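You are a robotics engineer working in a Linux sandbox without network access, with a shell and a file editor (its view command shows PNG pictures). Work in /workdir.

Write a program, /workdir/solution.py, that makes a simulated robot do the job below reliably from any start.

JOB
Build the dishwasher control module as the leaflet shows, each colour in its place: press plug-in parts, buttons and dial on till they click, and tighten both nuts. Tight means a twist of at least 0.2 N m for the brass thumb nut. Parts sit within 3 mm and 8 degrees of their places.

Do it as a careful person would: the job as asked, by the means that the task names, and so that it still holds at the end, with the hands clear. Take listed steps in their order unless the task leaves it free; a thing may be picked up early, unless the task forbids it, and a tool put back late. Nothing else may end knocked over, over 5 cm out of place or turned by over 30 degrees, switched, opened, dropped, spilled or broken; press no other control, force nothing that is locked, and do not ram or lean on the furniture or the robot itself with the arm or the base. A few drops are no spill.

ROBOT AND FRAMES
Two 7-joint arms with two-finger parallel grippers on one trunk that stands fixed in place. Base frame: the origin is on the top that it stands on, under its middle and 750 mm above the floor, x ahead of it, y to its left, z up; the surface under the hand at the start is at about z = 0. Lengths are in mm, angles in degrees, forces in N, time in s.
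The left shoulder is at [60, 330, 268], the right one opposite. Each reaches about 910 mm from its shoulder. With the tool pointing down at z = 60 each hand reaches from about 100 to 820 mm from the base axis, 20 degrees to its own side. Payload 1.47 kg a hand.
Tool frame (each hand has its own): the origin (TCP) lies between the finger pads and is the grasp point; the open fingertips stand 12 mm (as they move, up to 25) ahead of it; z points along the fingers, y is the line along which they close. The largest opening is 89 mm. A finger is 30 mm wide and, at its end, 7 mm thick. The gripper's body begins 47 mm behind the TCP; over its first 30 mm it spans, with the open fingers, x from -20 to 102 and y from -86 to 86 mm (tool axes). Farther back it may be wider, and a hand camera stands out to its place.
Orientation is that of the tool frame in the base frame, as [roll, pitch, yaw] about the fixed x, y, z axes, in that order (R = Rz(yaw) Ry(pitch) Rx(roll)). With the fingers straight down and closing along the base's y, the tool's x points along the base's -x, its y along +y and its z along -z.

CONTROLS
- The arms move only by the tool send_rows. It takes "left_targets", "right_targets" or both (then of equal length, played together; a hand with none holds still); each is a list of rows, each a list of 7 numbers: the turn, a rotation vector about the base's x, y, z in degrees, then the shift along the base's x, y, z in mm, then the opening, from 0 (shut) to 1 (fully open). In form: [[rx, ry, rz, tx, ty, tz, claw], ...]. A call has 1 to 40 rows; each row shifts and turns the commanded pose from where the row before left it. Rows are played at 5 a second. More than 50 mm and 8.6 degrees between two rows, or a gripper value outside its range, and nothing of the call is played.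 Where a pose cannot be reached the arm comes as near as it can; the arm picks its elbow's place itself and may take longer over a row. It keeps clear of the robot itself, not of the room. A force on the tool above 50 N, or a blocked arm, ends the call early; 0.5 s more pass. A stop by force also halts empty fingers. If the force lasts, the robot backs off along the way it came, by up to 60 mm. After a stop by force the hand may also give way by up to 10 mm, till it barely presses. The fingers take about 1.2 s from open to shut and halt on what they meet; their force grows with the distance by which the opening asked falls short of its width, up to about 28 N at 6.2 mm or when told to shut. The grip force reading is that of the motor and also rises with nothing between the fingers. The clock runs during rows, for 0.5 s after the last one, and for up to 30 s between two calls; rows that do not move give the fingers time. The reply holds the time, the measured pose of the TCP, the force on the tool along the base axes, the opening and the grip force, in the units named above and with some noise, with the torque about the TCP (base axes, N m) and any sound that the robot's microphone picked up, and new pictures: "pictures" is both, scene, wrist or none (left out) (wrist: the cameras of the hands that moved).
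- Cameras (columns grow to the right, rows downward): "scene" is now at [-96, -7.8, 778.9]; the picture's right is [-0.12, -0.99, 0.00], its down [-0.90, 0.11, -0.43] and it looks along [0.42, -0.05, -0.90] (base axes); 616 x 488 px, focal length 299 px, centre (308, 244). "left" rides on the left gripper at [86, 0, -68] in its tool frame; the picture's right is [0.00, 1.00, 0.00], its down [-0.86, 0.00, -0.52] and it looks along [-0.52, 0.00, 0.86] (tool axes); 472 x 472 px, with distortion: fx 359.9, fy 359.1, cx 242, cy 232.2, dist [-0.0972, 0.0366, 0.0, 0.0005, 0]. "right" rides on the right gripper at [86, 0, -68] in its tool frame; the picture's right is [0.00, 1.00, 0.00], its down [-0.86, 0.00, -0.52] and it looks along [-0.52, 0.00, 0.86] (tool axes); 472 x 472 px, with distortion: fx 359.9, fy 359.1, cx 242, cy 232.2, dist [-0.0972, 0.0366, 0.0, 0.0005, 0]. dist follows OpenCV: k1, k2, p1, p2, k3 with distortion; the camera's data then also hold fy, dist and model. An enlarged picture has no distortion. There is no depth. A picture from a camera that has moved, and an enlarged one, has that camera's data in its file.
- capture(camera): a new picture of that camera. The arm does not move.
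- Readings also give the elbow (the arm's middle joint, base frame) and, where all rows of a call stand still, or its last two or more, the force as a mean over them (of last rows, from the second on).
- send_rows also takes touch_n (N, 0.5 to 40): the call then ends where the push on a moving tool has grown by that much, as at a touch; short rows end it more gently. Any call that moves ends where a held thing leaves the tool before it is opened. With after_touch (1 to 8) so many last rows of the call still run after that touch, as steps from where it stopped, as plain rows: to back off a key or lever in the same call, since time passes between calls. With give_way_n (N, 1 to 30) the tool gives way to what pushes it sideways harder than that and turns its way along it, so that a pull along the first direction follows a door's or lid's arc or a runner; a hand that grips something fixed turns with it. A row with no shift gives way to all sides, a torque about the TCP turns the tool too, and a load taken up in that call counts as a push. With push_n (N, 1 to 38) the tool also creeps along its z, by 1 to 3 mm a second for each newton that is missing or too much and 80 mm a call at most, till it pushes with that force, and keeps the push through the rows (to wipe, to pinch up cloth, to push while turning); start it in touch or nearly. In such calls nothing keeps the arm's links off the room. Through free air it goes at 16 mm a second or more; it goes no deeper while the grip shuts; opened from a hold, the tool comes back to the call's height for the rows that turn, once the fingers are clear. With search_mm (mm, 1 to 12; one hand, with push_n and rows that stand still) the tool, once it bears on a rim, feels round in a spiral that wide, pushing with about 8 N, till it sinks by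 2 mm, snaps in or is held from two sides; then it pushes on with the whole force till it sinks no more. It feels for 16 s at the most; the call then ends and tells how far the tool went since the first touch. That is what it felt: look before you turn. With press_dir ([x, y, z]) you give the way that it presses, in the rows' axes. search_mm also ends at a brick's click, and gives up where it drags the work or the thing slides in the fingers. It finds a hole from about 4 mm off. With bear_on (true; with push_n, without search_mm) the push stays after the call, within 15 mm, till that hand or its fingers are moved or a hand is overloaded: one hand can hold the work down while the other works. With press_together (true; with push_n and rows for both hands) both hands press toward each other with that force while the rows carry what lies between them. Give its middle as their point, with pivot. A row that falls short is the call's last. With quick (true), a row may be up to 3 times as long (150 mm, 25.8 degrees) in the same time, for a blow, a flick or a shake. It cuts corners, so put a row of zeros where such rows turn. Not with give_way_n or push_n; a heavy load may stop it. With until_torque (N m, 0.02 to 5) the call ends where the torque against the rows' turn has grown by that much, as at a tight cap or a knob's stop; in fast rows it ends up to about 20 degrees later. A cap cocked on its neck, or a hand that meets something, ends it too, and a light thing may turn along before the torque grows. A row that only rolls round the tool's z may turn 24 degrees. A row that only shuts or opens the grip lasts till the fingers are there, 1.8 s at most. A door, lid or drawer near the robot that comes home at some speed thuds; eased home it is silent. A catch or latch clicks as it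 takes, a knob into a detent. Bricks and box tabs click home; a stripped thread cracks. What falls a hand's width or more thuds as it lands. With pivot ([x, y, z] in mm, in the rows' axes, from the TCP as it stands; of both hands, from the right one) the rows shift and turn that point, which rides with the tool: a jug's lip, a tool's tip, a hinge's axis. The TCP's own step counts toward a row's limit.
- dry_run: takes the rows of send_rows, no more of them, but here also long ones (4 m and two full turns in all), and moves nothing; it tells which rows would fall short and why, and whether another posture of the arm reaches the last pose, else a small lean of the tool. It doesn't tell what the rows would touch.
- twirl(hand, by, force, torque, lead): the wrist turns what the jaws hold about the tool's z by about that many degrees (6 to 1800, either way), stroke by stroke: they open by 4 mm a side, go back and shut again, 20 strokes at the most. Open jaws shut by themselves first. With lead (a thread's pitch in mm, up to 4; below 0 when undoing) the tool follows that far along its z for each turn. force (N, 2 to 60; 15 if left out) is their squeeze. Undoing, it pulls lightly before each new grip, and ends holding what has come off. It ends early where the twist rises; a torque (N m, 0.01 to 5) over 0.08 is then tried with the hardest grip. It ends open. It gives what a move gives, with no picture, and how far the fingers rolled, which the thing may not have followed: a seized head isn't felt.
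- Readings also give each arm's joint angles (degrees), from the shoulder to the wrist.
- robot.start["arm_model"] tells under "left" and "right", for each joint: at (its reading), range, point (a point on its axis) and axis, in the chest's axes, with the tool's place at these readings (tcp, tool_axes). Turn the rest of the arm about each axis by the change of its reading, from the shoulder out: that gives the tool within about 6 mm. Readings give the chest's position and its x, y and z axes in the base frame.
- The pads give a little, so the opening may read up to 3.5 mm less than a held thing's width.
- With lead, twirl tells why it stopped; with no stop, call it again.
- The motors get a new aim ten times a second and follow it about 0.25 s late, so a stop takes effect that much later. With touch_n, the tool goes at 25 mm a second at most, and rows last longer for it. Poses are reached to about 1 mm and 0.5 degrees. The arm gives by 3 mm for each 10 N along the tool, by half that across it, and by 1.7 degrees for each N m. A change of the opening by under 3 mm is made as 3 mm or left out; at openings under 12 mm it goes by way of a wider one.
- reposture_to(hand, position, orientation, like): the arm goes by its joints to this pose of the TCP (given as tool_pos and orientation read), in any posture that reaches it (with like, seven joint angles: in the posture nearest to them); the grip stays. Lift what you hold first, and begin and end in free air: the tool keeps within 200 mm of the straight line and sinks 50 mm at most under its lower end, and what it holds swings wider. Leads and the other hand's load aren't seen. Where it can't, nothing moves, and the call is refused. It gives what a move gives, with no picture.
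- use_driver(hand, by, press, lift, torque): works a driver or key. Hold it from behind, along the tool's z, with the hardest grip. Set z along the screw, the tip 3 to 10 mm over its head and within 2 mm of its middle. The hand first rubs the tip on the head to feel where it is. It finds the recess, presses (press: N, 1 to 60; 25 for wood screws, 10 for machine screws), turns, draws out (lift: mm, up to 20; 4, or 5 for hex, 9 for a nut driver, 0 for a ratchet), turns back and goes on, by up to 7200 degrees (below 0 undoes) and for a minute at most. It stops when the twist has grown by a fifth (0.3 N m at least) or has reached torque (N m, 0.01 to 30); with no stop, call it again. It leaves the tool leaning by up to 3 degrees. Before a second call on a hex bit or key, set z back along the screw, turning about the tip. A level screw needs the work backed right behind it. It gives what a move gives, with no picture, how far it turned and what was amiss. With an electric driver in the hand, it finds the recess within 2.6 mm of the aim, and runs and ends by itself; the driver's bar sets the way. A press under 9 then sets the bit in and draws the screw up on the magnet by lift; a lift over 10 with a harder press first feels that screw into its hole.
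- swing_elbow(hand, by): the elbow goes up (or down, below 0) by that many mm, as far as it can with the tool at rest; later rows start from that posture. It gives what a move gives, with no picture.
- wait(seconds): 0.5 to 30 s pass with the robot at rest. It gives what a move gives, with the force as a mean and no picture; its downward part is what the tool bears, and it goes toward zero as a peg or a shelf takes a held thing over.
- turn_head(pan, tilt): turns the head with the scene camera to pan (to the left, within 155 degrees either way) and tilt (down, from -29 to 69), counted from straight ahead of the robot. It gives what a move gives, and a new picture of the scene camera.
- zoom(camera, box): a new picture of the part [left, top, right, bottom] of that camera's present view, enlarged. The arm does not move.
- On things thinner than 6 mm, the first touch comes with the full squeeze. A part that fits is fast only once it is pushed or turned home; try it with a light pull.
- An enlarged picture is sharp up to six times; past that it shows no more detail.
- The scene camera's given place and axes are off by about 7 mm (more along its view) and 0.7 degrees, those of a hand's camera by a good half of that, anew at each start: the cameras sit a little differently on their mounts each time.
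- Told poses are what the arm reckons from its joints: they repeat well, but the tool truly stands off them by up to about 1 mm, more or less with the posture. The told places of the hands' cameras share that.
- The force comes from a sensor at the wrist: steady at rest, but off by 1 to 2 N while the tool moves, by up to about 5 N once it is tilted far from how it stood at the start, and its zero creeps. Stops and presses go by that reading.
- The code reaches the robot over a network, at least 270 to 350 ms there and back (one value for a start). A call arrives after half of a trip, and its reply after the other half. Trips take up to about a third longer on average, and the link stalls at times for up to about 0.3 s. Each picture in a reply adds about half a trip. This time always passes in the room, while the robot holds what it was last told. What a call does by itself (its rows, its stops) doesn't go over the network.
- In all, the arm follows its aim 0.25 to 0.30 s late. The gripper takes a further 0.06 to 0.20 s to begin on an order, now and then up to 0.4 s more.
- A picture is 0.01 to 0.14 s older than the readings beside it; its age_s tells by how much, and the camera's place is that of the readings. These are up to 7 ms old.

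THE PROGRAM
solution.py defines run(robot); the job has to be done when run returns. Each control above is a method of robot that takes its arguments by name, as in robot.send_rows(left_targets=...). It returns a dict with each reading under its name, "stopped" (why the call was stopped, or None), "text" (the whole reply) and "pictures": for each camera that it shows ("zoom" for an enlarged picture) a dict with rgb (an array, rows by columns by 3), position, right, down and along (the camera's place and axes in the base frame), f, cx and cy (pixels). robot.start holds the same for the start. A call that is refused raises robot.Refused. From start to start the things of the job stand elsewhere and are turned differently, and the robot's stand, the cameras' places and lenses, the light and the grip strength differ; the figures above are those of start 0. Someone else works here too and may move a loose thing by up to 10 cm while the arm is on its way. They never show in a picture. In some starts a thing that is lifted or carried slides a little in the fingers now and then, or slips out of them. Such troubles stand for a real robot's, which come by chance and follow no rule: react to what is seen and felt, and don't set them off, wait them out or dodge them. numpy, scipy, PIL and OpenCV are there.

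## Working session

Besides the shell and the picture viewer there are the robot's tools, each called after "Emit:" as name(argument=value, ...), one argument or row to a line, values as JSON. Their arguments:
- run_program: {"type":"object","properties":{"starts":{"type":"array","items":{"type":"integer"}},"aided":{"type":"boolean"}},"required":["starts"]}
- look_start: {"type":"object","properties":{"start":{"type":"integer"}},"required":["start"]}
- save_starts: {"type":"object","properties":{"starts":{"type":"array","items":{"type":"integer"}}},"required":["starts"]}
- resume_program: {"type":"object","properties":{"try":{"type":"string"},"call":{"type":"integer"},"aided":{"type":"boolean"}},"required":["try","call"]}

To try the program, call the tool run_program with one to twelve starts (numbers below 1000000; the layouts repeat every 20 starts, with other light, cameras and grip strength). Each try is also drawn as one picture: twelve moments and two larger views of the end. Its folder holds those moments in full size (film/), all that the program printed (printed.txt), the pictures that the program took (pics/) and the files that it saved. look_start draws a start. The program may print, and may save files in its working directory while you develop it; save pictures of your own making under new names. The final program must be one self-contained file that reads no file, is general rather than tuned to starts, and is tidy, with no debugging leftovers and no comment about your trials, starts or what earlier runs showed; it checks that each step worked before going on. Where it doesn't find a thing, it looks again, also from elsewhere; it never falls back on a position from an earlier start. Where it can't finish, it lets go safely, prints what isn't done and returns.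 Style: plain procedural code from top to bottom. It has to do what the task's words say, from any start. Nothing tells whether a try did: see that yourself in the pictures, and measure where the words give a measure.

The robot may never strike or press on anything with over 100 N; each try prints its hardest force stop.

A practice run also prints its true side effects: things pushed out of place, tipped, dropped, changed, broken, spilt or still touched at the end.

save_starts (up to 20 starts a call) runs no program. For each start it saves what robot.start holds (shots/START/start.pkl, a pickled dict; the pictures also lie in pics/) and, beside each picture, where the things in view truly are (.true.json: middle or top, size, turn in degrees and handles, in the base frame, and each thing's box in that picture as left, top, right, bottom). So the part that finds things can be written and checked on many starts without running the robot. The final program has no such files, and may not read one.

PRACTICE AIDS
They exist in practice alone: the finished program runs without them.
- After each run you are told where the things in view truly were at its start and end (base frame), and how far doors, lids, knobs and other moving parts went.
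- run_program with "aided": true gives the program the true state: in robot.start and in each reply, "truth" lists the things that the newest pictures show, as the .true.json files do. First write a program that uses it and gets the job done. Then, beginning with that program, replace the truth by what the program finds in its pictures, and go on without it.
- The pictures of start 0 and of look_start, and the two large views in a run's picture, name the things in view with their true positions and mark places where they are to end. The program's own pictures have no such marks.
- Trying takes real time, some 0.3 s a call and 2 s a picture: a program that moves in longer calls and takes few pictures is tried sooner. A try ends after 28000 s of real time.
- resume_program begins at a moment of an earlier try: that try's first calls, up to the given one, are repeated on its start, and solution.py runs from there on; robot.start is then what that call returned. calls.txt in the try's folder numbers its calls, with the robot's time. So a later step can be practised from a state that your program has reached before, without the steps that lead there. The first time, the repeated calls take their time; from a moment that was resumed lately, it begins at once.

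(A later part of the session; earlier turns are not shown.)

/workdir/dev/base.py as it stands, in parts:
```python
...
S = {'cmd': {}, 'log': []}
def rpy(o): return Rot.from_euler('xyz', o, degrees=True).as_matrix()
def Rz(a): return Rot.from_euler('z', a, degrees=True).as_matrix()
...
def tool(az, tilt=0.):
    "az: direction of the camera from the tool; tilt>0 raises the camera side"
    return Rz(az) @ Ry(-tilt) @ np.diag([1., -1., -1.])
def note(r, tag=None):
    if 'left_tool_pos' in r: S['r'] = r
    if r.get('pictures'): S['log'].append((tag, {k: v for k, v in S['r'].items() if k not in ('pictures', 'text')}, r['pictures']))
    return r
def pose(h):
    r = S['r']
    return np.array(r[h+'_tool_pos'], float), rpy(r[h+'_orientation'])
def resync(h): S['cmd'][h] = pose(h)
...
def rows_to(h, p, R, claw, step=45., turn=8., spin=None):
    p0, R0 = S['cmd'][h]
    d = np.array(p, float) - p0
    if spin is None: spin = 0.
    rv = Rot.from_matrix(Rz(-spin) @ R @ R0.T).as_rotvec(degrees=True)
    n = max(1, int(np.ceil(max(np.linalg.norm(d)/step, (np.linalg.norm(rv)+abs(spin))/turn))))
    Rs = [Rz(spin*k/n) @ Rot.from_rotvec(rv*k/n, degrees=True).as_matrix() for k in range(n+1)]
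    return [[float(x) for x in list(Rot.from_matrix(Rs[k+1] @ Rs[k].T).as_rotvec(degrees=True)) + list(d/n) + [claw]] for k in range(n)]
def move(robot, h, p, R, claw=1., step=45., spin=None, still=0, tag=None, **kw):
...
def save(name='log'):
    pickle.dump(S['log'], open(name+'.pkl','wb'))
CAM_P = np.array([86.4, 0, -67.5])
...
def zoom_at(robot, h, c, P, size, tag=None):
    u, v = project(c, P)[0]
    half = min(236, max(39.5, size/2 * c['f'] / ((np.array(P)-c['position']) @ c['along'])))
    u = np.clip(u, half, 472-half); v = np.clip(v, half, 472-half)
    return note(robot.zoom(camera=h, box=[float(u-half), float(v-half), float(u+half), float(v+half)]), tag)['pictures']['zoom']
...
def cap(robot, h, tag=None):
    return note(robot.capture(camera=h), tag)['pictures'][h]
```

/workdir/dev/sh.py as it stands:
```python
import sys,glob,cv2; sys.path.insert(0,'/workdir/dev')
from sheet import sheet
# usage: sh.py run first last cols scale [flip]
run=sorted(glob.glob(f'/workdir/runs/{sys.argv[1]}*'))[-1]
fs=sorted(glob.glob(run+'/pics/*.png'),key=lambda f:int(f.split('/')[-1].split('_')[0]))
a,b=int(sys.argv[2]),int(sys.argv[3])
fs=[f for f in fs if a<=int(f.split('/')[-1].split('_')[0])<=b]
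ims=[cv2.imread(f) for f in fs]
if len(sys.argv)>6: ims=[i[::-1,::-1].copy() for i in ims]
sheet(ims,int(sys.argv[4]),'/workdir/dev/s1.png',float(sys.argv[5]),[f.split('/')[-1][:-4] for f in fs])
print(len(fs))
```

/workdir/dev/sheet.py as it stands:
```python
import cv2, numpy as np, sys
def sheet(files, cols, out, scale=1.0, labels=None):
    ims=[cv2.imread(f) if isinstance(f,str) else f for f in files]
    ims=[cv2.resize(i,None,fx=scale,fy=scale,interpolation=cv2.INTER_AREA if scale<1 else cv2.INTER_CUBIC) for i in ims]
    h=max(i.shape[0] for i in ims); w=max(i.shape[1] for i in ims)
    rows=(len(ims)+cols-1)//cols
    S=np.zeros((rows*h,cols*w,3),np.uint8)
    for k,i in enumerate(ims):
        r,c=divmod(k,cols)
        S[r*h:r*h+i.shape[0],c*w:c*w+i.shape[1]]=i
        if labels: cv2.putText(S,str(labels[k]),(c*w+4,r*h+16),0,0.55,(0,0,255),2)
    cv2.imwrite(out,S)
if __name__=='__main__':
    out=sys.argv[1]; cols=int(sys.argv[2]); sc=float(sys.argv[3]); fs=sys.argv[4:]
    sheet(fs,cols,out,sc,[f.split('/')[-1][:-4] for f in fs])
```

Emit:
run_program(
  starts=[0],
)

```text
start 0: the program ran to its end; ended at 35 s after 30 calls; force stops 0; side effects: none; picture: runs/005_start0/film.png
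truly, at the start (base frame, mm): control housing middle [261.0, -117.0, 30.0], turned 144.0 degrees; green circuit board middle [251.0, 290.0, 30.0], turned -90.0 degrees; control fascia middle [276.0, -477.0, 29.0], turned -88.0 degrees; plug-in relay middle [421.0, 462.0, 8.0], turned 74.0 degrees; plug-in relay middle [349.0, 342.0, 19.0], turned -90.0 degrees; plug-in relay middle [349.0, 290.0, 19.0], turned -90.0 degrees; round board fuse middle [344.0, 224.0, 14.0], turned -179.0 degrees; round board fuse middle [349.0, 186.0, 17.0], turned -90.0 degrees; timer display middle [364.0, 474.0, 11.0], turned -47.0 degrees; board buzzer middle [397.0, 320.0, 17.0], turned -90.0 degrees; white coding plug middle [397.0, 182.0, 17.0], turned -90.0 degrees; blue coding plug middle [157.0, 270.0, 6.0], turned -89.0 degrees; yellow coding plug middle [399.0, 239.0, 14.0], turned 139.0 degrees; brass thumb nut middle [420.0, -376.0, 16.0], turned -88.0 degrees; brass thumb nut middle [377.0, -441.0, 16.0], turned -90.0 degrees; blue button cap middle [384.0, -600.0, 15.0], turned 21.0 degrees
truly, at the end (base frame, mm): control housing middle [261.0, -117.0, 30.0], turned 144.0 degrees; green circuit board middle [251.0, 290.0, 30.0], turned -90.0 degrees; control fascia middle [276.0, -477.0, 29.0], turned -88.0 degrees; plug-in relay middle [421.0, 462.0, 8.0], turned 74.0 degrees; plug-in relay middle [349.0, 342.0, 19.0], turned -90.0 degrees; plug-in relay middle [349.0, 290.0, 19.0], turned -90.0 degrees; round board fuse middle [344.0, 224.0, 14.0], turned -179.0 degrees; round board fuse middle [349.0, 186.0, 17.0], turned -90.0 degrees; timer display middle [364.0, 474.0, 11.0], turned -47.0 degrees; board buzzer middle [397.0, 320.0, 17.0], turned -90.0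 degrees; white coding plug middle [397.0, 182.0, 17.0], turned -90.0 degrees; blue coding plug middle [157.0, 270.0, 6.0], turned -89.0 degrees; yellow coding plug middle [399.0, 239.0, 14.0], turned 139.0 degrees; brass thumb nut middle [420.0, -376.0, 16.0], turned -88.0 degrees; brass thumb nut middle [377.0, -441.0, 16.0], turned -90.0 degrees; white button cap middle [362.0, -305.0, 7.0], turned 177.0 degrees
 -57.8, 54.4, 146.3, 44.3, 80.2, 169.2]
left_elbow: [-95.9, 153.0, 449.9]
right_tool_pos: [342.8, -52.7, 299.0]
right_orientation: [179.5, 53.5, -98.4]
right_force: [0.5, -0.3, 0.0]
right_wrist_torque: [0.14, 0.0, 0.05]
right_opening: 88.7
right_grip_force: 0.1
right_joint angles: [117.4, -115.8, -59.6, 152.1, -79.8, 73.3, -175.5]
right_elbow: [226.9, -554.1, 165.0]
right hand out of reach, approached as far as the arm can: row 18 (row 18: joint 2, 7 at its end (1 is at the shoulder); short by 5.0 mm and 4.0 degrees)
right joints allow a turn about the tool's z of: [360.0, 0.0]
chest position: [0.1, 0.1, 267.8]
chest axes: [[1.0, 0.0001, 0.0], [-0.0001, 1.0, 0.0], [0.0, 0.0, 1.0]]
head pan, tilt: [-6.9, 64.8]
move left [330 180 200] err [-0.3 -0.1 -0.4] [-0.  -0.1 -0. ] stop None j [-38.1, -57.8, 54.4, 146.3, 44.3, 80.2, 169.2] F [0.1, 0.0, 0.0] o 88.7 0.0
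     ["left joints allow a turn about the tool's z of: [360.0, -10.0]"]
move left [330 180 200] err [-0.3 -0.1 -0.4] [-0.  -0.1 -0. ] stop None j [-38.1, -57.8, 54.4, 146.3, 44.4, 80.2, 169.2] F [-0.1, 0.1, 0.0] o 44.0 0.1
     ["left joints allow a turn about the tool's z of: [360.0, -10.0]"]
move left [330 180 200] err [-0.3 -0.1 -0.5] [-0.  -0.1 -0. ] stop None j [-38.1, -57.8, 54.4, 146.3, 44.4, 80.2, 169.2] F [0.1, 0.1, 0.0] o 21.9 0.0
     ["left joints allow a turn about the tool's z of: [360.0, -10.0]"]
move left [330 180 200] err [-0.3 -0.1 -0.5] [-0.  -0.1 -0. ] stop None j [-38.1, -57.8, 54.4, 146.3, 44.4, 80.1, 169.2] F [-0.1, 0.2, -0.1] o 0.0 22.2
     ["left joints allow a turn about the tool's z of: [360.0, -10.0]"]
move left [330 180 200] err [ 0.   0.4 -0.1] [-0.1 -0.2  0.2] stop None j [-20.1, -42.7, 43.1, 148.4, 30.0, 68.4, 92.6] F [0.0, 0.1, 0.0] o 0.0 21.8
     ["left joints allow a turn about the tool's z of: [360.0, -100.0]"]
move left [330 180 200] err [ 0.   0.4 -0.1] [-0.1 -0.2  0.2] stop None j [-20.1, -42.7, 43.1, 148.4, 30.0, 68.4, 92.6] F [-0.1, 0.1, 0.0] o 21.9 0.0
     ["left joints allow a turn about the tool's z of: [360.0, -100.0]"]
move left [330 180 200] err [ 0.1  0.3 -0.2] [-0.1 -0.2  0.2] stop None j [-20.1, -42.7, 43.1, 148.4, 30.0, 68.3, 92.6] F [0.1, 0.0, -0.1] o 44.9 0.0
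     ["left joints allow a turn about the tool's z of: [360.0, -100.0]"]
move left [330 180 200] err [ 0.1  0.3 -0.3] [-0.1 -0.2  0.2] stop None j [-20.1, -42.7, 43.1, 148.4, 30.0, 68.3, 92.6] F [0.0, 0.0, 0.0] o 88.4 0.0
     ["left joints allow a turn about the tool's z of: [360.0, -100.0]"]
```

```bash
cd /workdir; ls runs/005*; python3 dev/sh.py 005 1 40 5 0.8 f
```

```text
calls.txt
film
film.png
log.pkl
pics
printed.txt
solution.py
20
```

View /workdir/dev/s1.png

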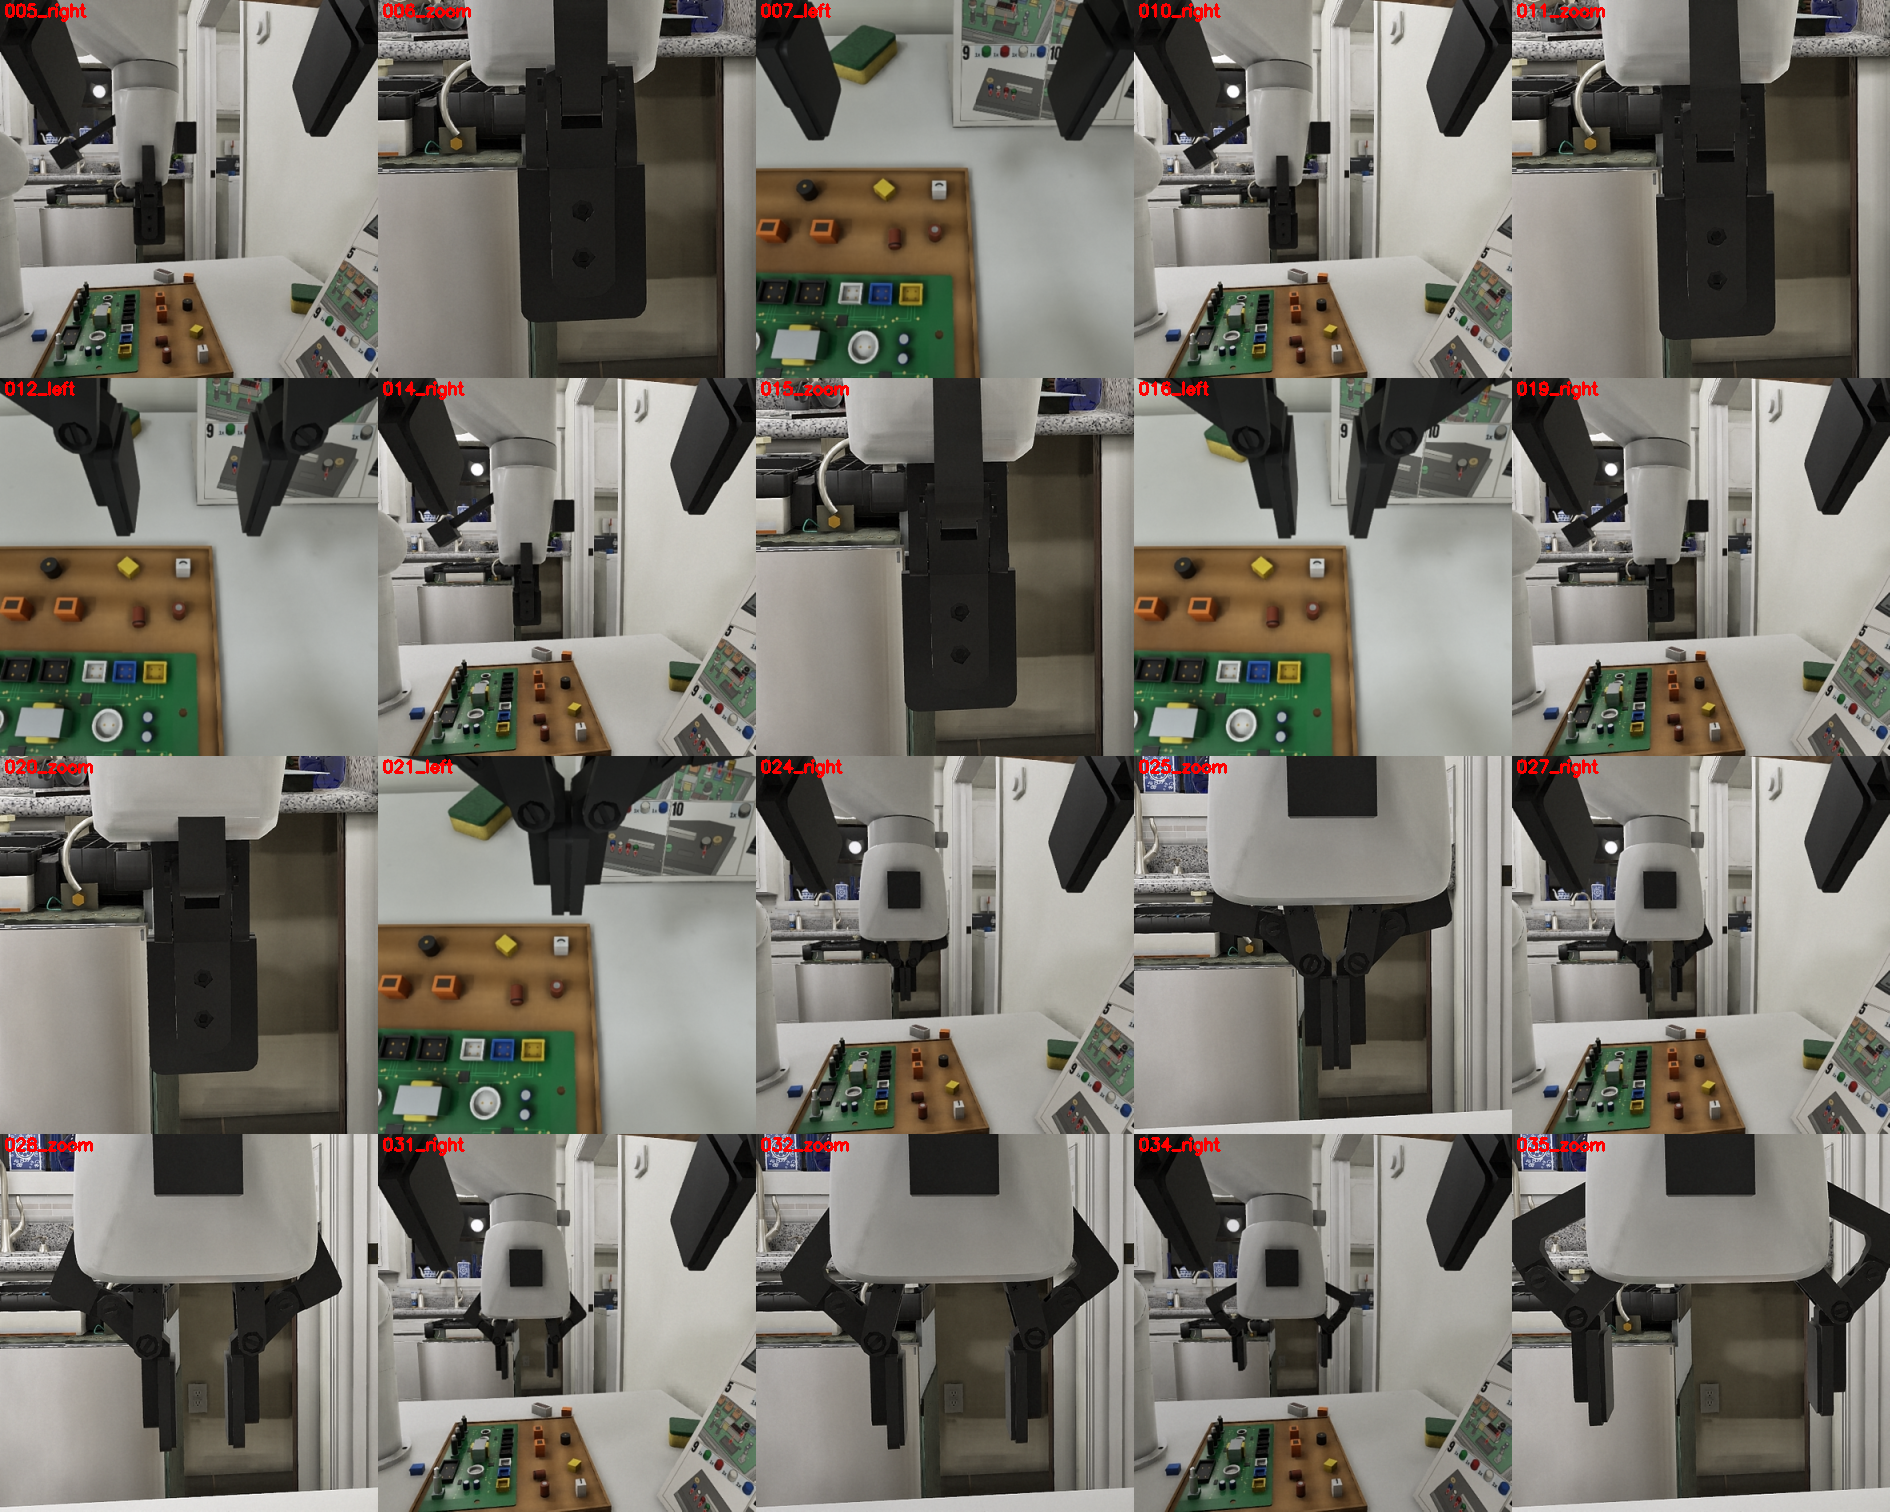

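```bash
cd /workdir; head -8 runs/005*/printed.txt | cut -c1-300
```

```text
move left [330 180 200] err [-0.3  0.5 -0.4] [-0.  0.  0.] stop None j [-38.2, -57.8, 54.4, 146.4, 44.3, 80.2, 169.1] F [0.2, 0.1, -0.1] o 88.7 0.0
     ["left joints allow a turn about the tool's z of: [360.0, -10.0]"]
move right [330.   -47.64 299.29] err [12.8  -5.06 -0.29] [-5.47  0.68 -7.98] stop None j [117.4, -115.8, -59.6, 152.1, -79.8, 73.3, -175.5] F [0.5, -0.3, 0.0] o 88.7 0.1
     ['right hand out of reach, approached as far as the arm can: row 18 (row 18: joint 2, 7 at its end (1 is at the shoulder); short by 5.0 mm and 4.0 degrees)', "right joints allow a turn about the tool's z of: [360.0, 0.0]"]
clock: 6.4
left_tool_pos: [329.7, 179.9, 199.6]
left_orientation: [-180.0, 0.1, 180.0]
left_force: [-0.1, 0.1, -0.1]
```

```bash
cd /workdir; cat >> dev/base.py <<'E'
def chain(h, q):
    m = S['arm'][h]; R = np.eye(3); t = np.zeros(3); pts = []; axs = []
    for i in range(7):
        a = np.array(m['axis'][i]); p = np.array(m['point'][i]) + S['chest']
        pts.append(R @ p + t); axs.append(R @ a)
        Q = Rot.from_rotvec(a / np.linalg.norm(a) * np.radians(q[i] - m['at'][i])).as_matrix()
        t = t + R @ (p - Q @ p); R = R @ Q
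    return R @ (np.array(m['tcp']) + S['chest']) + t, R @ np.array(m['tool_axes']).T, np.array(pts), np.array(axs)
def ik(h, p, R, q0=None, j3=0.):
    sg = -1. if h == 'left' else 1.
    if q0 is None:
        sh = np.array(S['arm'][h]['point'][0]); az = np.degrees(np.arctan2(p[1]-sh[1], p[0]-sh[0]))
        caz = np.degrees(np.arctan2(R[1,1], R[0,1])) + 90
        q0 = np.array([sg*az, -10, j3, 130, 0, 60, sg*((az - caz + 180) % 360 - 180)])
    q = np.array(q0, float); free = [0,1,3,4,5,6]
    for it in range(60):
        t, Q, pts, axs = chain(h, q)
        e = np.r_[p - t, 200*Rot.from_matrix(R @ Q.T).as_rotvec()]
        if np.linalg.norm(e) < .05: break
        J = np.c_[np.cross(axs, t - pts), 200*axs].T[:, free]
        d = np.degrees(np.linalg.solve(J.T @ J + 4*np.eye(6), J.T @ e))
        q[free] += d * min(1, 20/np.abs(d).max())
    q[6] = (q[6] + 180) % 360 - 180
    return q, np.linalg.norm(e)
def begin(robot):
    note(robot.start)
    S['arm'] = robot.start['arm_model']; S['chest'] = np.array(robot.start['chest position'])
    for h in ('left', 'right'): resync(h)
def repost(robot, h, p, R):
    q, e = ik(h, np.array(p, float), R)
    try:
        r = note(robot.reposture_to(hand=h, position=[float(x) for x in p], orientation=[float(x) for x in Rot.from_matrix(R).as_euler('xyz', degrees=True)], like=[float(x) for x in q]))
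    except robot.Refused as ex:
        print('refused', h, p, q, ex); return None
    S['cmd'][h] = (np.array(p, float), R)
    a, Q = pose(h)
    print('repost', h, np.array(p), 'err', a-p, Rot.from_matrix(Q@R.T).as_rotvec(degrees=True), 'want', q, 'j', r[h+'_joint angles'], r['clock'], r['stopped'])
    return r
E
cat > dev/t1.py <<'E'
exec(open('dev/base.py').read())
class Rb: pass
rb=Rb(); rb.start=pickle.load(open('shots/0/start.pkl','rb')); begin(rb)
for tag,r,p in pickle.load(open('runs/005_start0/log.pkl','rb'))[::8]:
    for h in ('left','right'):
        t,Q,pts,axs=chain(h,r[h+'_joint angles']); print(t-r[h+'_tool_pos'], Rot.from_matrix(Q@rpy(r[h+'_orientation']).T).as_rotvec(degrees=True), pts[3]-r[h+'_elbow'])
for h in ('left','right'):
  for p in ([250,290,30],[157,270,30],[250,-100,40],[100,-100,40],[380,-200,40],[400,-600,30],[500,280,30]):
    for az in (0,90):
        print(h,p,az,ik(h,np.array(p,float),tool(az)))
E
python3 dev/t1.py
```

```text
[ 0.18  0.01 -0.12] [-0.    0.02 -0.03] [-0.7   0.26 -0.56]
[-0.15  0.27  0.09] [-0.02 -0.01  0.07] [ 0.29  0.16 -0.07]
[ 0.14 -0.3  -0.02] [-0.11  0.07  0.06] [-0.02  0.55 -0.12]
[ 0.29  0.12 -0.3 ] [0.02 0.02 0.08] [ 0.27  0.09 -0.13]
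[-0.05 -0.19 -0.38] [-0.03  0.11 -0.09] [ 0.42 -0.11  0.33]
[ 0.29  0.12 -0.3 ] [0.02 0.02 0.08] [ 0.27  0.09 -0.13]
left [250, 290, 30] 0 (array([ 11.9 , -31.59,   0.  , 184.12,  -0.01,  27.47,  11.91]), np.float64(4.0381334068851716e-05))
left [250, 290, 30] 90 (array([ 11.92, -31.59,   0.  , 184.12,  -0.01,  27.47, 101.94]), np.float64(4.0380864258020296e-05))
left [157, 270, 30] 0 (array([  31.78, -112.93,    0.  ,  203.32,    0.  ,   90.29,   31.79]), np.float64(13.284041994758379))
left [157, 270, 30] 90 (array([  31.82, -112.93,    0.  ,  203.32,    0.  ,   90.29,  121.83]), np.float64(13.257066158876674))
left [250, -100, 40] 0 (array([ 66.17,  18.08,   0.  , 128.54,  -0.01,  33.39,  66.19]), np.float64(1.9692656505126036e-05))
left [250, -100, 40] 90 (array([ 66.18,  18.09,   0.  , 128.52,  -0.01,  33.4 , 156.19]), np.float64(1.971839880303338e-05))
left [100, -100, 40] 0 (array([ 84.7 ,  12.56,   0.  , 136.89,  -0.01,  30.54,  84.71]), np.float64(0.04766641826951927))
left [100, -100, 40] 90 (array([ 84.7 ,  12.58,   0.  , 136.88,  -0.01,  30.55, 174.71]), np.float64(0.04776613545993602))
left [380, -200, 40] 0 (array([58.89, 41.49,  0.  , 89.44, -0.01, 49.08, 58.9 ]), np.float64(2.3947757178562772e-05))
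left [380, -200, 40] 90 (array([ 58.89,  41.5 ,   0.  ,  89.42,  -0.01,  49.09, 148.9 ]), np.float64(2.4081829007831256e-05))
left [400, -600, 30] 0 (array([69.93, 83.38,  0.  , 15.12, -0.01, 80.85, 69.93]), np.float64(266.1322999854849))
left [400, -600, 30] 90 (array([ 69.93,  83.38,   0.  ,  15.12,  -0.01,  80.85, 159.93]), np.float64(266.20296403228684))
left [500, 280, 30] 0 (array([  6.48,  15.64,   0.  , 134.65,  -0.01,  29.71,   6.5 ]), np.float64(1.964994178091925e-05))
left [500, 280, 30] 90 (array([  6.49,  15.64,   0.  , 134.65,  -0.01,  29.71,  96.51]), np.float64(1.964916764742558e-05))
right [250, 290, 30] 0 (array([72.97, 48.2 ,  0.  , 79.32, -0.  , 52.48, 72.97]), np.float64(0.0013239832629858045))
right [250, 290, 30] 90 (array([ 72.96,  48.2 ,   0.  ,  79.32,  -0.  ,  52.48, -17.04]), np.float64(0.0013268852775089502))
right [157, 270, 30] 0 (array([80.83, 40.43,  0.  , 93.14, -0.  , 46.43, 80.83]), np.float64(0.038564445146279325))
right [157, 270, 30] 90 (array([80.82, 40.43,  0.  , 93.14, -0.  , 46.43, -9.18]), np.float64(0.03856785697116769))
right [250, -100, 40] 0 (array([ 50.45,  -8.58,   0.  , 163.82,  -0.  ,  24.76,  50.45]), np.float64(0.0021390761771192712))
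right [250, -100, 40] 90 (array([ 50.43,  -8.57,   0.  , 163.81,  -0.  ,  24.76, -39.57]), np.float64(0.002136320072185665))
right [100, -100, 40] 0 (array([ 80.16, -22.91,   0.  , 176.26,  -0.01,  26.65,  80.17]), np.float64(9.085161557844958e-06))
right [100, -100, 40] 90 (array([ 80.15, -22.91,   0.  , 176.26,  -0.01,  26.65,  -9.85]), np.float64(9.084580404897596e-06))
right [380, -200, 40] 0 (array([ 22.1 ,  -0.49,   0.  , 154.63,  -0.  ,  25.85,  22.1 ]), np.float64(0.00011608425796866293))
right [380, -200, 40] 90 (array([ 22.09,  -0.48,   0.  , 154.62,  -0.  ,  25.86, -67.91]), np.float64(0.00011534730695132785))
right [400, -600, 30] 0 (array([-38.48,  14.43,   0.  , 136.49,  -0.  ,  29.08, -38.48]), np.float64(1.1699036258578611e-05))
right [400, -600, 30] 90 (array([ -38.47,   14.43,    0.  ,  136.48,   -0.  ,   29.09, -128.47]), np.float64(1.1731251130583683e-05))
right [500, 280, 30] 0 (array([54.19, 80.88,  0.  , 19.64, -0.01, 79.38, 54.2 ]), np.float64(33.32764571490094))
right [500, 280, 30] 90 (array([ 54.19,  80.88,   0.  ,  19.63,  -0.01,  79.38, -35.8 ]), np.float64(33.35911373606997))
```

```bash
cd /workdir; cat > dev/e4.py <<'E'
def dry(robot, h, p, R, spin=None):
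    rows = rows_to(h, p, R, 1., step=50, turn=8.5, spin=spin)[:40]
    r = robot.dry_run(**{h+'_targets': rows})
    print('DRY', h, p, {k: v for k, v in r.items()})
def run(robot):
    begin(robot)
    move(robot, 'left', [300, 330, 300], tool(180))
    repost(robot, 'left', [300, 330, 250], tool(0))
    for p in ([251,290,35],[222,297,35],[201,440,35],[157,270,27],[143,271,27]):
        dry(robot, 'left', p, tool(0))
    B = np.array([251,290,15.])
    for az, tilt, dist in ((0,-31,300),(0,5,260),(90,5,260),(-90,5,260),(150,0,260)):
        R = tool(az, tilt)
        a = R @ np.array([-0.5153, 0, 0.857]); p = B - dist*a - R @ CAM_P
        if az == 150: repost(robot, 'left', p, R)
        else: move(robot, 'left', p, R, still=1)
        c = cap(robot, 'left', 'board')
        for P in ([251,225,15],[251,355,15]):
            zoom_at(robot, 'left', c, P, 150, 'board')
    repost(robot, 'left', [300, 600, 250], tool(0))
    move(robot, 'right', [350, -150, 300], tool(180))
    repost(robot, 'right', [300, -150, 250], tool(30))
    H = np.array([261,-117,15.]); u = Rz(144)[:,0]
    for az, tilt, dist in ((30,-31,330),(54,10,300),(144,5,300),(-36,5,300),(-120,10,300)):
        R = tool(az, tilt)
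        a = R @ np.array([-0.5153, 0, 0.857]); p = H - dist*a - R @ CAM_P
        if repost(robot, 'right', p, R) is None: continue
        c = cap(robot, 'right', 'housing')
        for P in (H+90*u, H-90*u):
            zoom_at(robot, 'right', c, P, 190, 'housing')
    F = np.array([276,-477,30.])
    for az, tilt, dist in ((0,-31,330),(90,5,300),(-90,5,300),(-170,5,300)):
        R = tool(az, tilt)
        a = R @ np.array([-0.5153, 0, 0.857]); p = F - dist*a - R @ CAM_P
        if repost(robot, 'right', p, R) is None: continue
        c = cap(robot, 'right', 'fascia')
        for P in (F+[0,70,0], F-[0,70,0]):
            zoom_at(robot, 'right', c, P, 180, 'fascia')
    save()
E
cat dev/base.py dev/e4.py > solution.py
```

```text
(no output)
```

Emit:
run_program(
  starts=[0],
)

```text
start 0: the program ran to its end; ended at 82 s after 66 calls; force stops 0; side effects: none; picture: runs/006_start0/film.png
truly, at the start (base frame, mm): control housing middle [261.0, -117.0, 30.0], turned 144.0 degrees; green circuit board middle [251.0, 290.0, 30.0], turned -90.0 degrees; control fascia middle [276.0, -477.0, 29.0], turned -88.0 degrees; plug-in relay middle [421.0, 462.0, 8.0], turned 74.0 degrees; plug-in relay middle [349.0, 342.0, 19.0], turned -90.0 degrees; plug-in relay middle [349.0, 290.0, 19.0], turned -90.0 degrees; round board fuse middle [344.0, 224.0, 14.0], turned -179.0 degrees; round board fuse middle [349.0, 186.0, 17.0], turned -90.0 degrees; timer display middle [364.0, 474.0, 11.0], turned -47.0 degrees; board buzzer middle [397.0, 320.0, 17.0], turned -90.0 degrees; white coding plug middle [397.0, 182.0, 17.0], turned -90.0 degrees; blue coding plug middle [157.0, 270.0, 6.0], turned -89.0 degrees; yellow coding plug middle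 [399.0, 239.0, 14.0], turned 139.0 degrees; brass thumb nut middle [420.0, -376.0, 16.0], turned -88.0 degrees; brass thumb nut middle [377.0, -441.0, 16.0], turned -90.0 degrees; blue button cap middle [384.0, -600.0, 15.0], turned 21.0 degrees
truly, at the end (base frame, mm): control housing middle [261.0, -117.0, 30.0], turned 144.0 degrees; green circuit board middle [251.0, 290.0, 30.0], turned -90.0 degrees; control fascia middle [276.0, -477.0, 29.0], turned -88.0 degrees; plug-in relay middle [421.0, 462.0, 8.0], turned 74.0 degrees; plug-in relay middle [349.0, 342.0, 19.0], turned -90.0 degrees; plug-in relay middle [349.0, 290.0, 19.0], turned -90.0 degrees; round board fuse middle [344.0, 224.0, 14.0], turned -179.0 degrees; round board fuse middle [349.0, 186.0, 17.0], turned -90.0 degrees; timer display middle [364.0, 474.0, 11.0], turned -47.0 degrees; board buzzer middle [397.0, 320.0, 17.0], turned -90.0 degrees; white coding plug middle [397.0, 182.0, 17.0], turned -90.0 degrees; blue coding plug middle [157.0, 270.0, 6.0], turned -89.0 degrees; yellow coding plug middle [399.0, 239.0, 14.0], turned 139.0 degrees; brass thumb nut middle [420.0, -376.0, 16.0], turned -88.0 degrees; brass thumb nut middle [377.0, -441.0, 16.0], turned -90.0 degrees; blue button cap middle [384.0, -600.0, 15.0], turned 21.0 degrees
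eft joints allow a turn about the tool's z of: [170.0, -250.0]"]
refused left [209.8  313.79 170.32] [  6.22 -77.58   0.   174.62  -0.    82.96 156.23] it found no way there; nothing moved
repost left [300 600 250] err [-0.2  0.2 -0.4] [ 0.  -0.1  0.1] want [-48.39 -21.88   0.   134.9   -0.01  66.99 -48.37] j [-47.6, -21.8, -0.7, 134.9, -0.2, 66.9, -48.2] 31.0 None
move right [ 350 -150  300] err [0.9 0.5 0.5] [ 0.  -0.  -0.1] stop None j [24.8, -26.8, 5.6, 130.4, 2.6, 76.4, -150.7] F [-0.4, -0.6, -0.3] o 88.7 0.0
     ["right joints allow a turn about the tool's z of: [360.0, -30.0]"]
repost right [ 300 -150  250] err [0.5 0.6 0.6] [ 0.05 -0.09  0.1 ] want [ 36.86 -34.98   0.   144.47  -0.01  70.51   6.86] j [35.6, -34.8, 1.0, 144.3, 0.6, 70.5, 6.2] 38.2 None
repost right [419.13 -25.7  156.47] err [ 0.07 -0.3  -0.07] [-0.05  0.09  0.  ] want [38.06 29.77  0.   87.68  4.14 93.29  7.16] j [36.0, 29.9, 2.6, 87.6, 3.1, 93.3, 7.9] 40.5 None
repost right [281.12 -89.31 213.56] err [0.08 0.21 0.14] [ 0.02 -0.14  0.08] want [ 46.69 -35.97   0.   153.95   1.6   52.11  -8.18] j [46.5, -35.9, 0.2, 154.0, 1.8, 51.9, -8.4] 44.4 None
repost right [219.41 -86.78 209.82] err [0.49 0.18 0.08] [-0.08  0.06 -0.09] want [ 53.15 -35.47   0.   151.53   5.55  64.12 -93.29] j [53.3, -35.3, -0.1, 151.4, 5.4, 64.1, -93.1] 48.6 None
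repost right [ 302.59 -147.22  209.82] err [-0.19 -0.18  0.58] [ 0. -0. -0.] want [ 40.3  -33.58   0.   150.6   -5.52  61.9   78.85] j [38.1, -33.6, 2.0, 150.6, -4.3, 61.9, 77.7] 54.6 None
repost right [ 243.88 -146.64  213.56] err [-0.28  0.34 -0.26] [-0.14 -0.04 -0.18] want [ 46.9  -33.41   0.   147.96  -2.34  75.21 167.69] j [43.3, -33.3, 3.3, 147.9, -0.7, 75.1, 166.3] 58.9 None
repost right [ 458.59 -477.    171.47] err [ 0.41  0.   -0.37] [ 0.   0.2 -0.3] want [-15.65  19.07   0.   101.32  -7.99  89.67 -13.45] j [-14.3, 19.4, -1.5, 101.0, -7.5, 89.8, -13.6] 65.1 None
repost right [ 276.   -425.59  224.82] err [ 0.4  -0.21 -0.12] [-0.1   0.3   0.03] want [ -28.13  -47.37    0.    155.18    4.56   74.6  -119.43] j [-29.1, -47.0, 1.0, 155.0, 5.1, 74.7, -119.9] 69.9 None
repost right [ 276.   -528.41  224.82] err [0.1  0.11 0.08] [ 0.1 -0.  -0.2] want [-39.85 -38.72   0.   151.75  -4.28  63.82  51.93] j [-40.0, -38.6, 0.2, 151.7, -4.1, 63.8, 52.0] 75.8 None
repost right [ 225.38 -485.93  224.82] err [-0.58  0.63 -0.52] [ 0.02 -0.1  -0.1 ] want [-39.52 -48.67   0.   155.61  -3.92  76.34 131.52] j [-40.7, -49.0, 0.9, 155.9, -3.1, 76.2, 130.7] 80.0 None
```

```bash
cd /workdir; cat runs/006*/printed.txt | cut -c1-700; python3 dev/sh.py 006 1 99 7 0.58
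```

```text
move left [300 330 300] err [-0.4 -0.5  0. ] [-0.  -0.2 -0. ] stop None j [-43.1, -56.8, 26.4, 142.7, 21.9, 91.0, 152.5] F [0.0, 0.0, -0.1] o 88.7 0.0
     ["left joints allow a turn about the tool's z of: [360.0, -90.0]"]
repost left [300 330 250] err [ 0.   0.1 -0.2] [-0.3 -0.2 -0. ] want [  0.   -49.16   0.   152.3   -0.    76.85   0.01] j [0.4, -49.2, -0.5, 152.4, -0.1, 76.7, 0.1] 5.6 None
DRY left [251, 290, 35] {'stopped': None, 'text': 'every row is in reach', 'every row is in reach': '', 'pictures': {}}
DRY left [222, 297, 35] {'stopped': None, 'text': 'left hand would fall short: row 5 (row 5: joint 4 at its end (1 is at the shoulder); short by 17.0 mm and 0.0 degrees; another posture of the arm reaches the last pose)', 'left hand would fall short': 'row 5 (row 5: joint 4 at its end (1 is at the shoulder); short by 17.0 mm and 0.0 degrees; another posture of the arm reaches the last pose)', 'pictures': {}}
DRY left [201, 440, 35] {'stopped': None, 'text': 'every row is in reach', 'every row is in reach': '', 'pictures': {}}
DRY left [157, 270, 27] {'stopped': None, 'text': 'left hand would fall short: row 5, 6 (row 5: joint 2, 4 at its end (1 is at the shoulder); short by 35.0 mm and 0.0 degrees; no clear posture reaches the last pose from here; it does with the tool turned by [-21.0, 21.0, 0.0] degrees about the base axes)', 'left hand would fall short': 'row 5, 6 (row 5: joint 2, 4 at its end (1 is at the shoulder); short by 35.0 mm and 0.0 degrees; no clear posture reaches the last pose from here; it does with the tool turned by [-21.0, 21.0, 0.0] degrees about the base axes)', 'pictures': {}}
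DRY left [143, 271, 27] {'stopped': None, 'text': 'left hand would fall short: row 5, 6 (row 5: joint 2, 4 at its end (1 is at the shoulder); short by 45.0 mm and 0.0 degrees; no clear posture reaches the last pose from here)', 'left hand would fall short': 'row 5, 6 (row 5: joint 2, 4 at its end (1 is at the shoulder); short by 45.0 mm and 0.0 degrees; no clear posture reaches the last pose from here)', 'pictures': {}}
move left [407.1 290.  142.4] err [ 0.2 -0.3 -0.5] [ 0.09 -0.   -0.05] stop None j [2.3, 8.9, 2.8, 120.5, 2.1, 81.6, 4.3] F [0.0, 0.1, -0.2] o 88.7 0.0
     ["left joints allow a turn about the tool's z of: [180.0, -170.0]"]
move left [284.86 290.   173.88] err [ 0.04 -0.4  -0.58] [ 0.   0.1 -0.1] stop None j [5.6, -56.2, 5.4, 169.0, 4.2, 62.3, 6.9] F [0.2, -0.2, 0.2] o 88.7 0.1
     ["left joints allow a turn about the tool's z of: [250.0, -210.0]"]
move left [251.   323.86 173.88] err [ 0.6  -0.06 -0.38] [ 0. -0.  0.] stop None j [-18.4, -66.3, 24.1, 169.1, 17.6, 75.1, 77.4] F [0.0, 0.1, -0.1] o 88.7 0.0
     ["left joints allow a turn about the tool's z of: [340.0, -70.0]"]
move left [251.   256.14 173.88] err [0.5  1.26 0.22] [-0.  -0.  -0.3] stop None j [34.4, -62.1, -17.9, 169.2, -11.9, 69.9, -60.9] F [-0.2, 0.2, 0.0] o 88.7 0.1
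     ["left joints allow a turn about the tool's z of: [170.0, -250.0]"]
refused left [209.8  313.79 170.32] [  6.22 -77.58   0.   174.62  -0.    82.96 156.23] it found no way there; nothing moved
repost left [300 600 250] err [-0.2  0.2 -0.4] [ 0.  -0.1  0.1] want [-48.39 -21.88   0.   134.9   -0.01  66.99 -48.37] j [-47.6, -21.8, -0.7, 134.9, -0.2, 66.9, -48.2] 31.0 None
move right [ 350 -150  300] err [0.9 0.5 0.5] [ 0.  -0.  -0.1] stop None j [24.8, -26.8, 5.6, 130.4, 2.6, 76.4, -150.7] F [-0.4, -0.6, -0.3] o 88.7 0.0
     ["right joints allow a turn about the tool's z of: [360.0, -30.0]"]
repost right [ 300 -150  250] err [0.5 0.6 0.6] [ 0.05 -0.09  0.1 ] want [ 36.86 -34.98   0.   144.47  -0.01  70.51   6.86] j [35.6, -34.8, 1.0, 144.3, 0.6, 70.5, 6.2] 38.2 None
repost right [419.13 -25.7  156.47] err [ 0.07 -0.3  -0.07] [-0.05  0.09  0.  ] want [38.06 29.77  0.   87.68  4.14 93.29  7.16] j [36.0, 29.9, 2.6, 87.6, 3.1, 93.3, 7.9] 40.5 None
repost right [281.12 -89.31 213.56] err [0.08 0.21 0.14] [ 0.02 -0.14  0.08] want [ 46.69 -35.97   0.   153.95   1.6   52.11  -8.18] j [46.5, -35.9, 0.2, 154.0, 1.8, 51.9, -8.4] 44.4 None
repost right [219.41 -86.78 209.82] err [0.49 0.18 0.08] [-0.08  0.06 -0.09] want [ 53.15 -35.47   0.   151.53   5.55  64.12 -93.29] j [53.3, -35.3, -0.1, 151.4, 5.4, 64.1, -93.1] 48.6 None
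repost right [ 302.59 -147.22  209.82] err [-0.19 -0.18  0.58] [ 0. -0. -0.] want [ 40.3  -33.58   0.   150.6   -5.52  61.9   78.85] j [38.1, -33.6, 2.0, 150.6, -4.3, 61.9, 77.7] 54.6 None
repost right [ 243.88 -146.64  213.56] err [-0.28  0.34 -0.26] [-0.14 -0.04 -0.18] want [ 46.9  -33.41   0.   147.96  -2.34  75.21 167.69] j [43.3, -33.3, 3.3, 147.9, -0.7, 75.1, 166.3] 58.9 None
repost right [ 458.59 -477.    171.47] err [ 0.41  0.   -0.37] [ 0.   0.2 -0.3] want [-15.65  19.07   0.   101.32  -7.99  89.67 -13.45] j [-14.3, 19.4, -1.5, 101.0, -7.5, 89.8, -13.6] 65.1 None
repost right [ 276.   -425.59  224.82] err [ 0.4  -0.21 -0.12] [-0.1   0.3   0.03] want [ -28.13  -47.37    0.    155.18    4.56   74.6  -119.43] j [-29.1, -47.0, 1.0, 155.0, 5.1, 74.7, -119.9] 69.9 None
repost right [ 276.   -528.41  224.82] err [0.1  0.11 0.08] [ 0.1 -0.  -0.2] want [-39.85 -38.72   0.   151.75  -4.28  63.82  51.93] j [-40.0, -38.6, 0.2, 151.7, -4.1, 63.8, 52.0] 75.8 None
repost right [ 225.38 -485.93  224.82] err [-0.58  0.63 -0.52] [ 0.02 -0.1  -0.1 ] want [-39.52 -48.67   0.   155.61  -3.92  76.34 131.52] j [-40.7, -49.0, 0.9, 155.9, -3.1, 76.2, 130.7] 80.0 None
42
```

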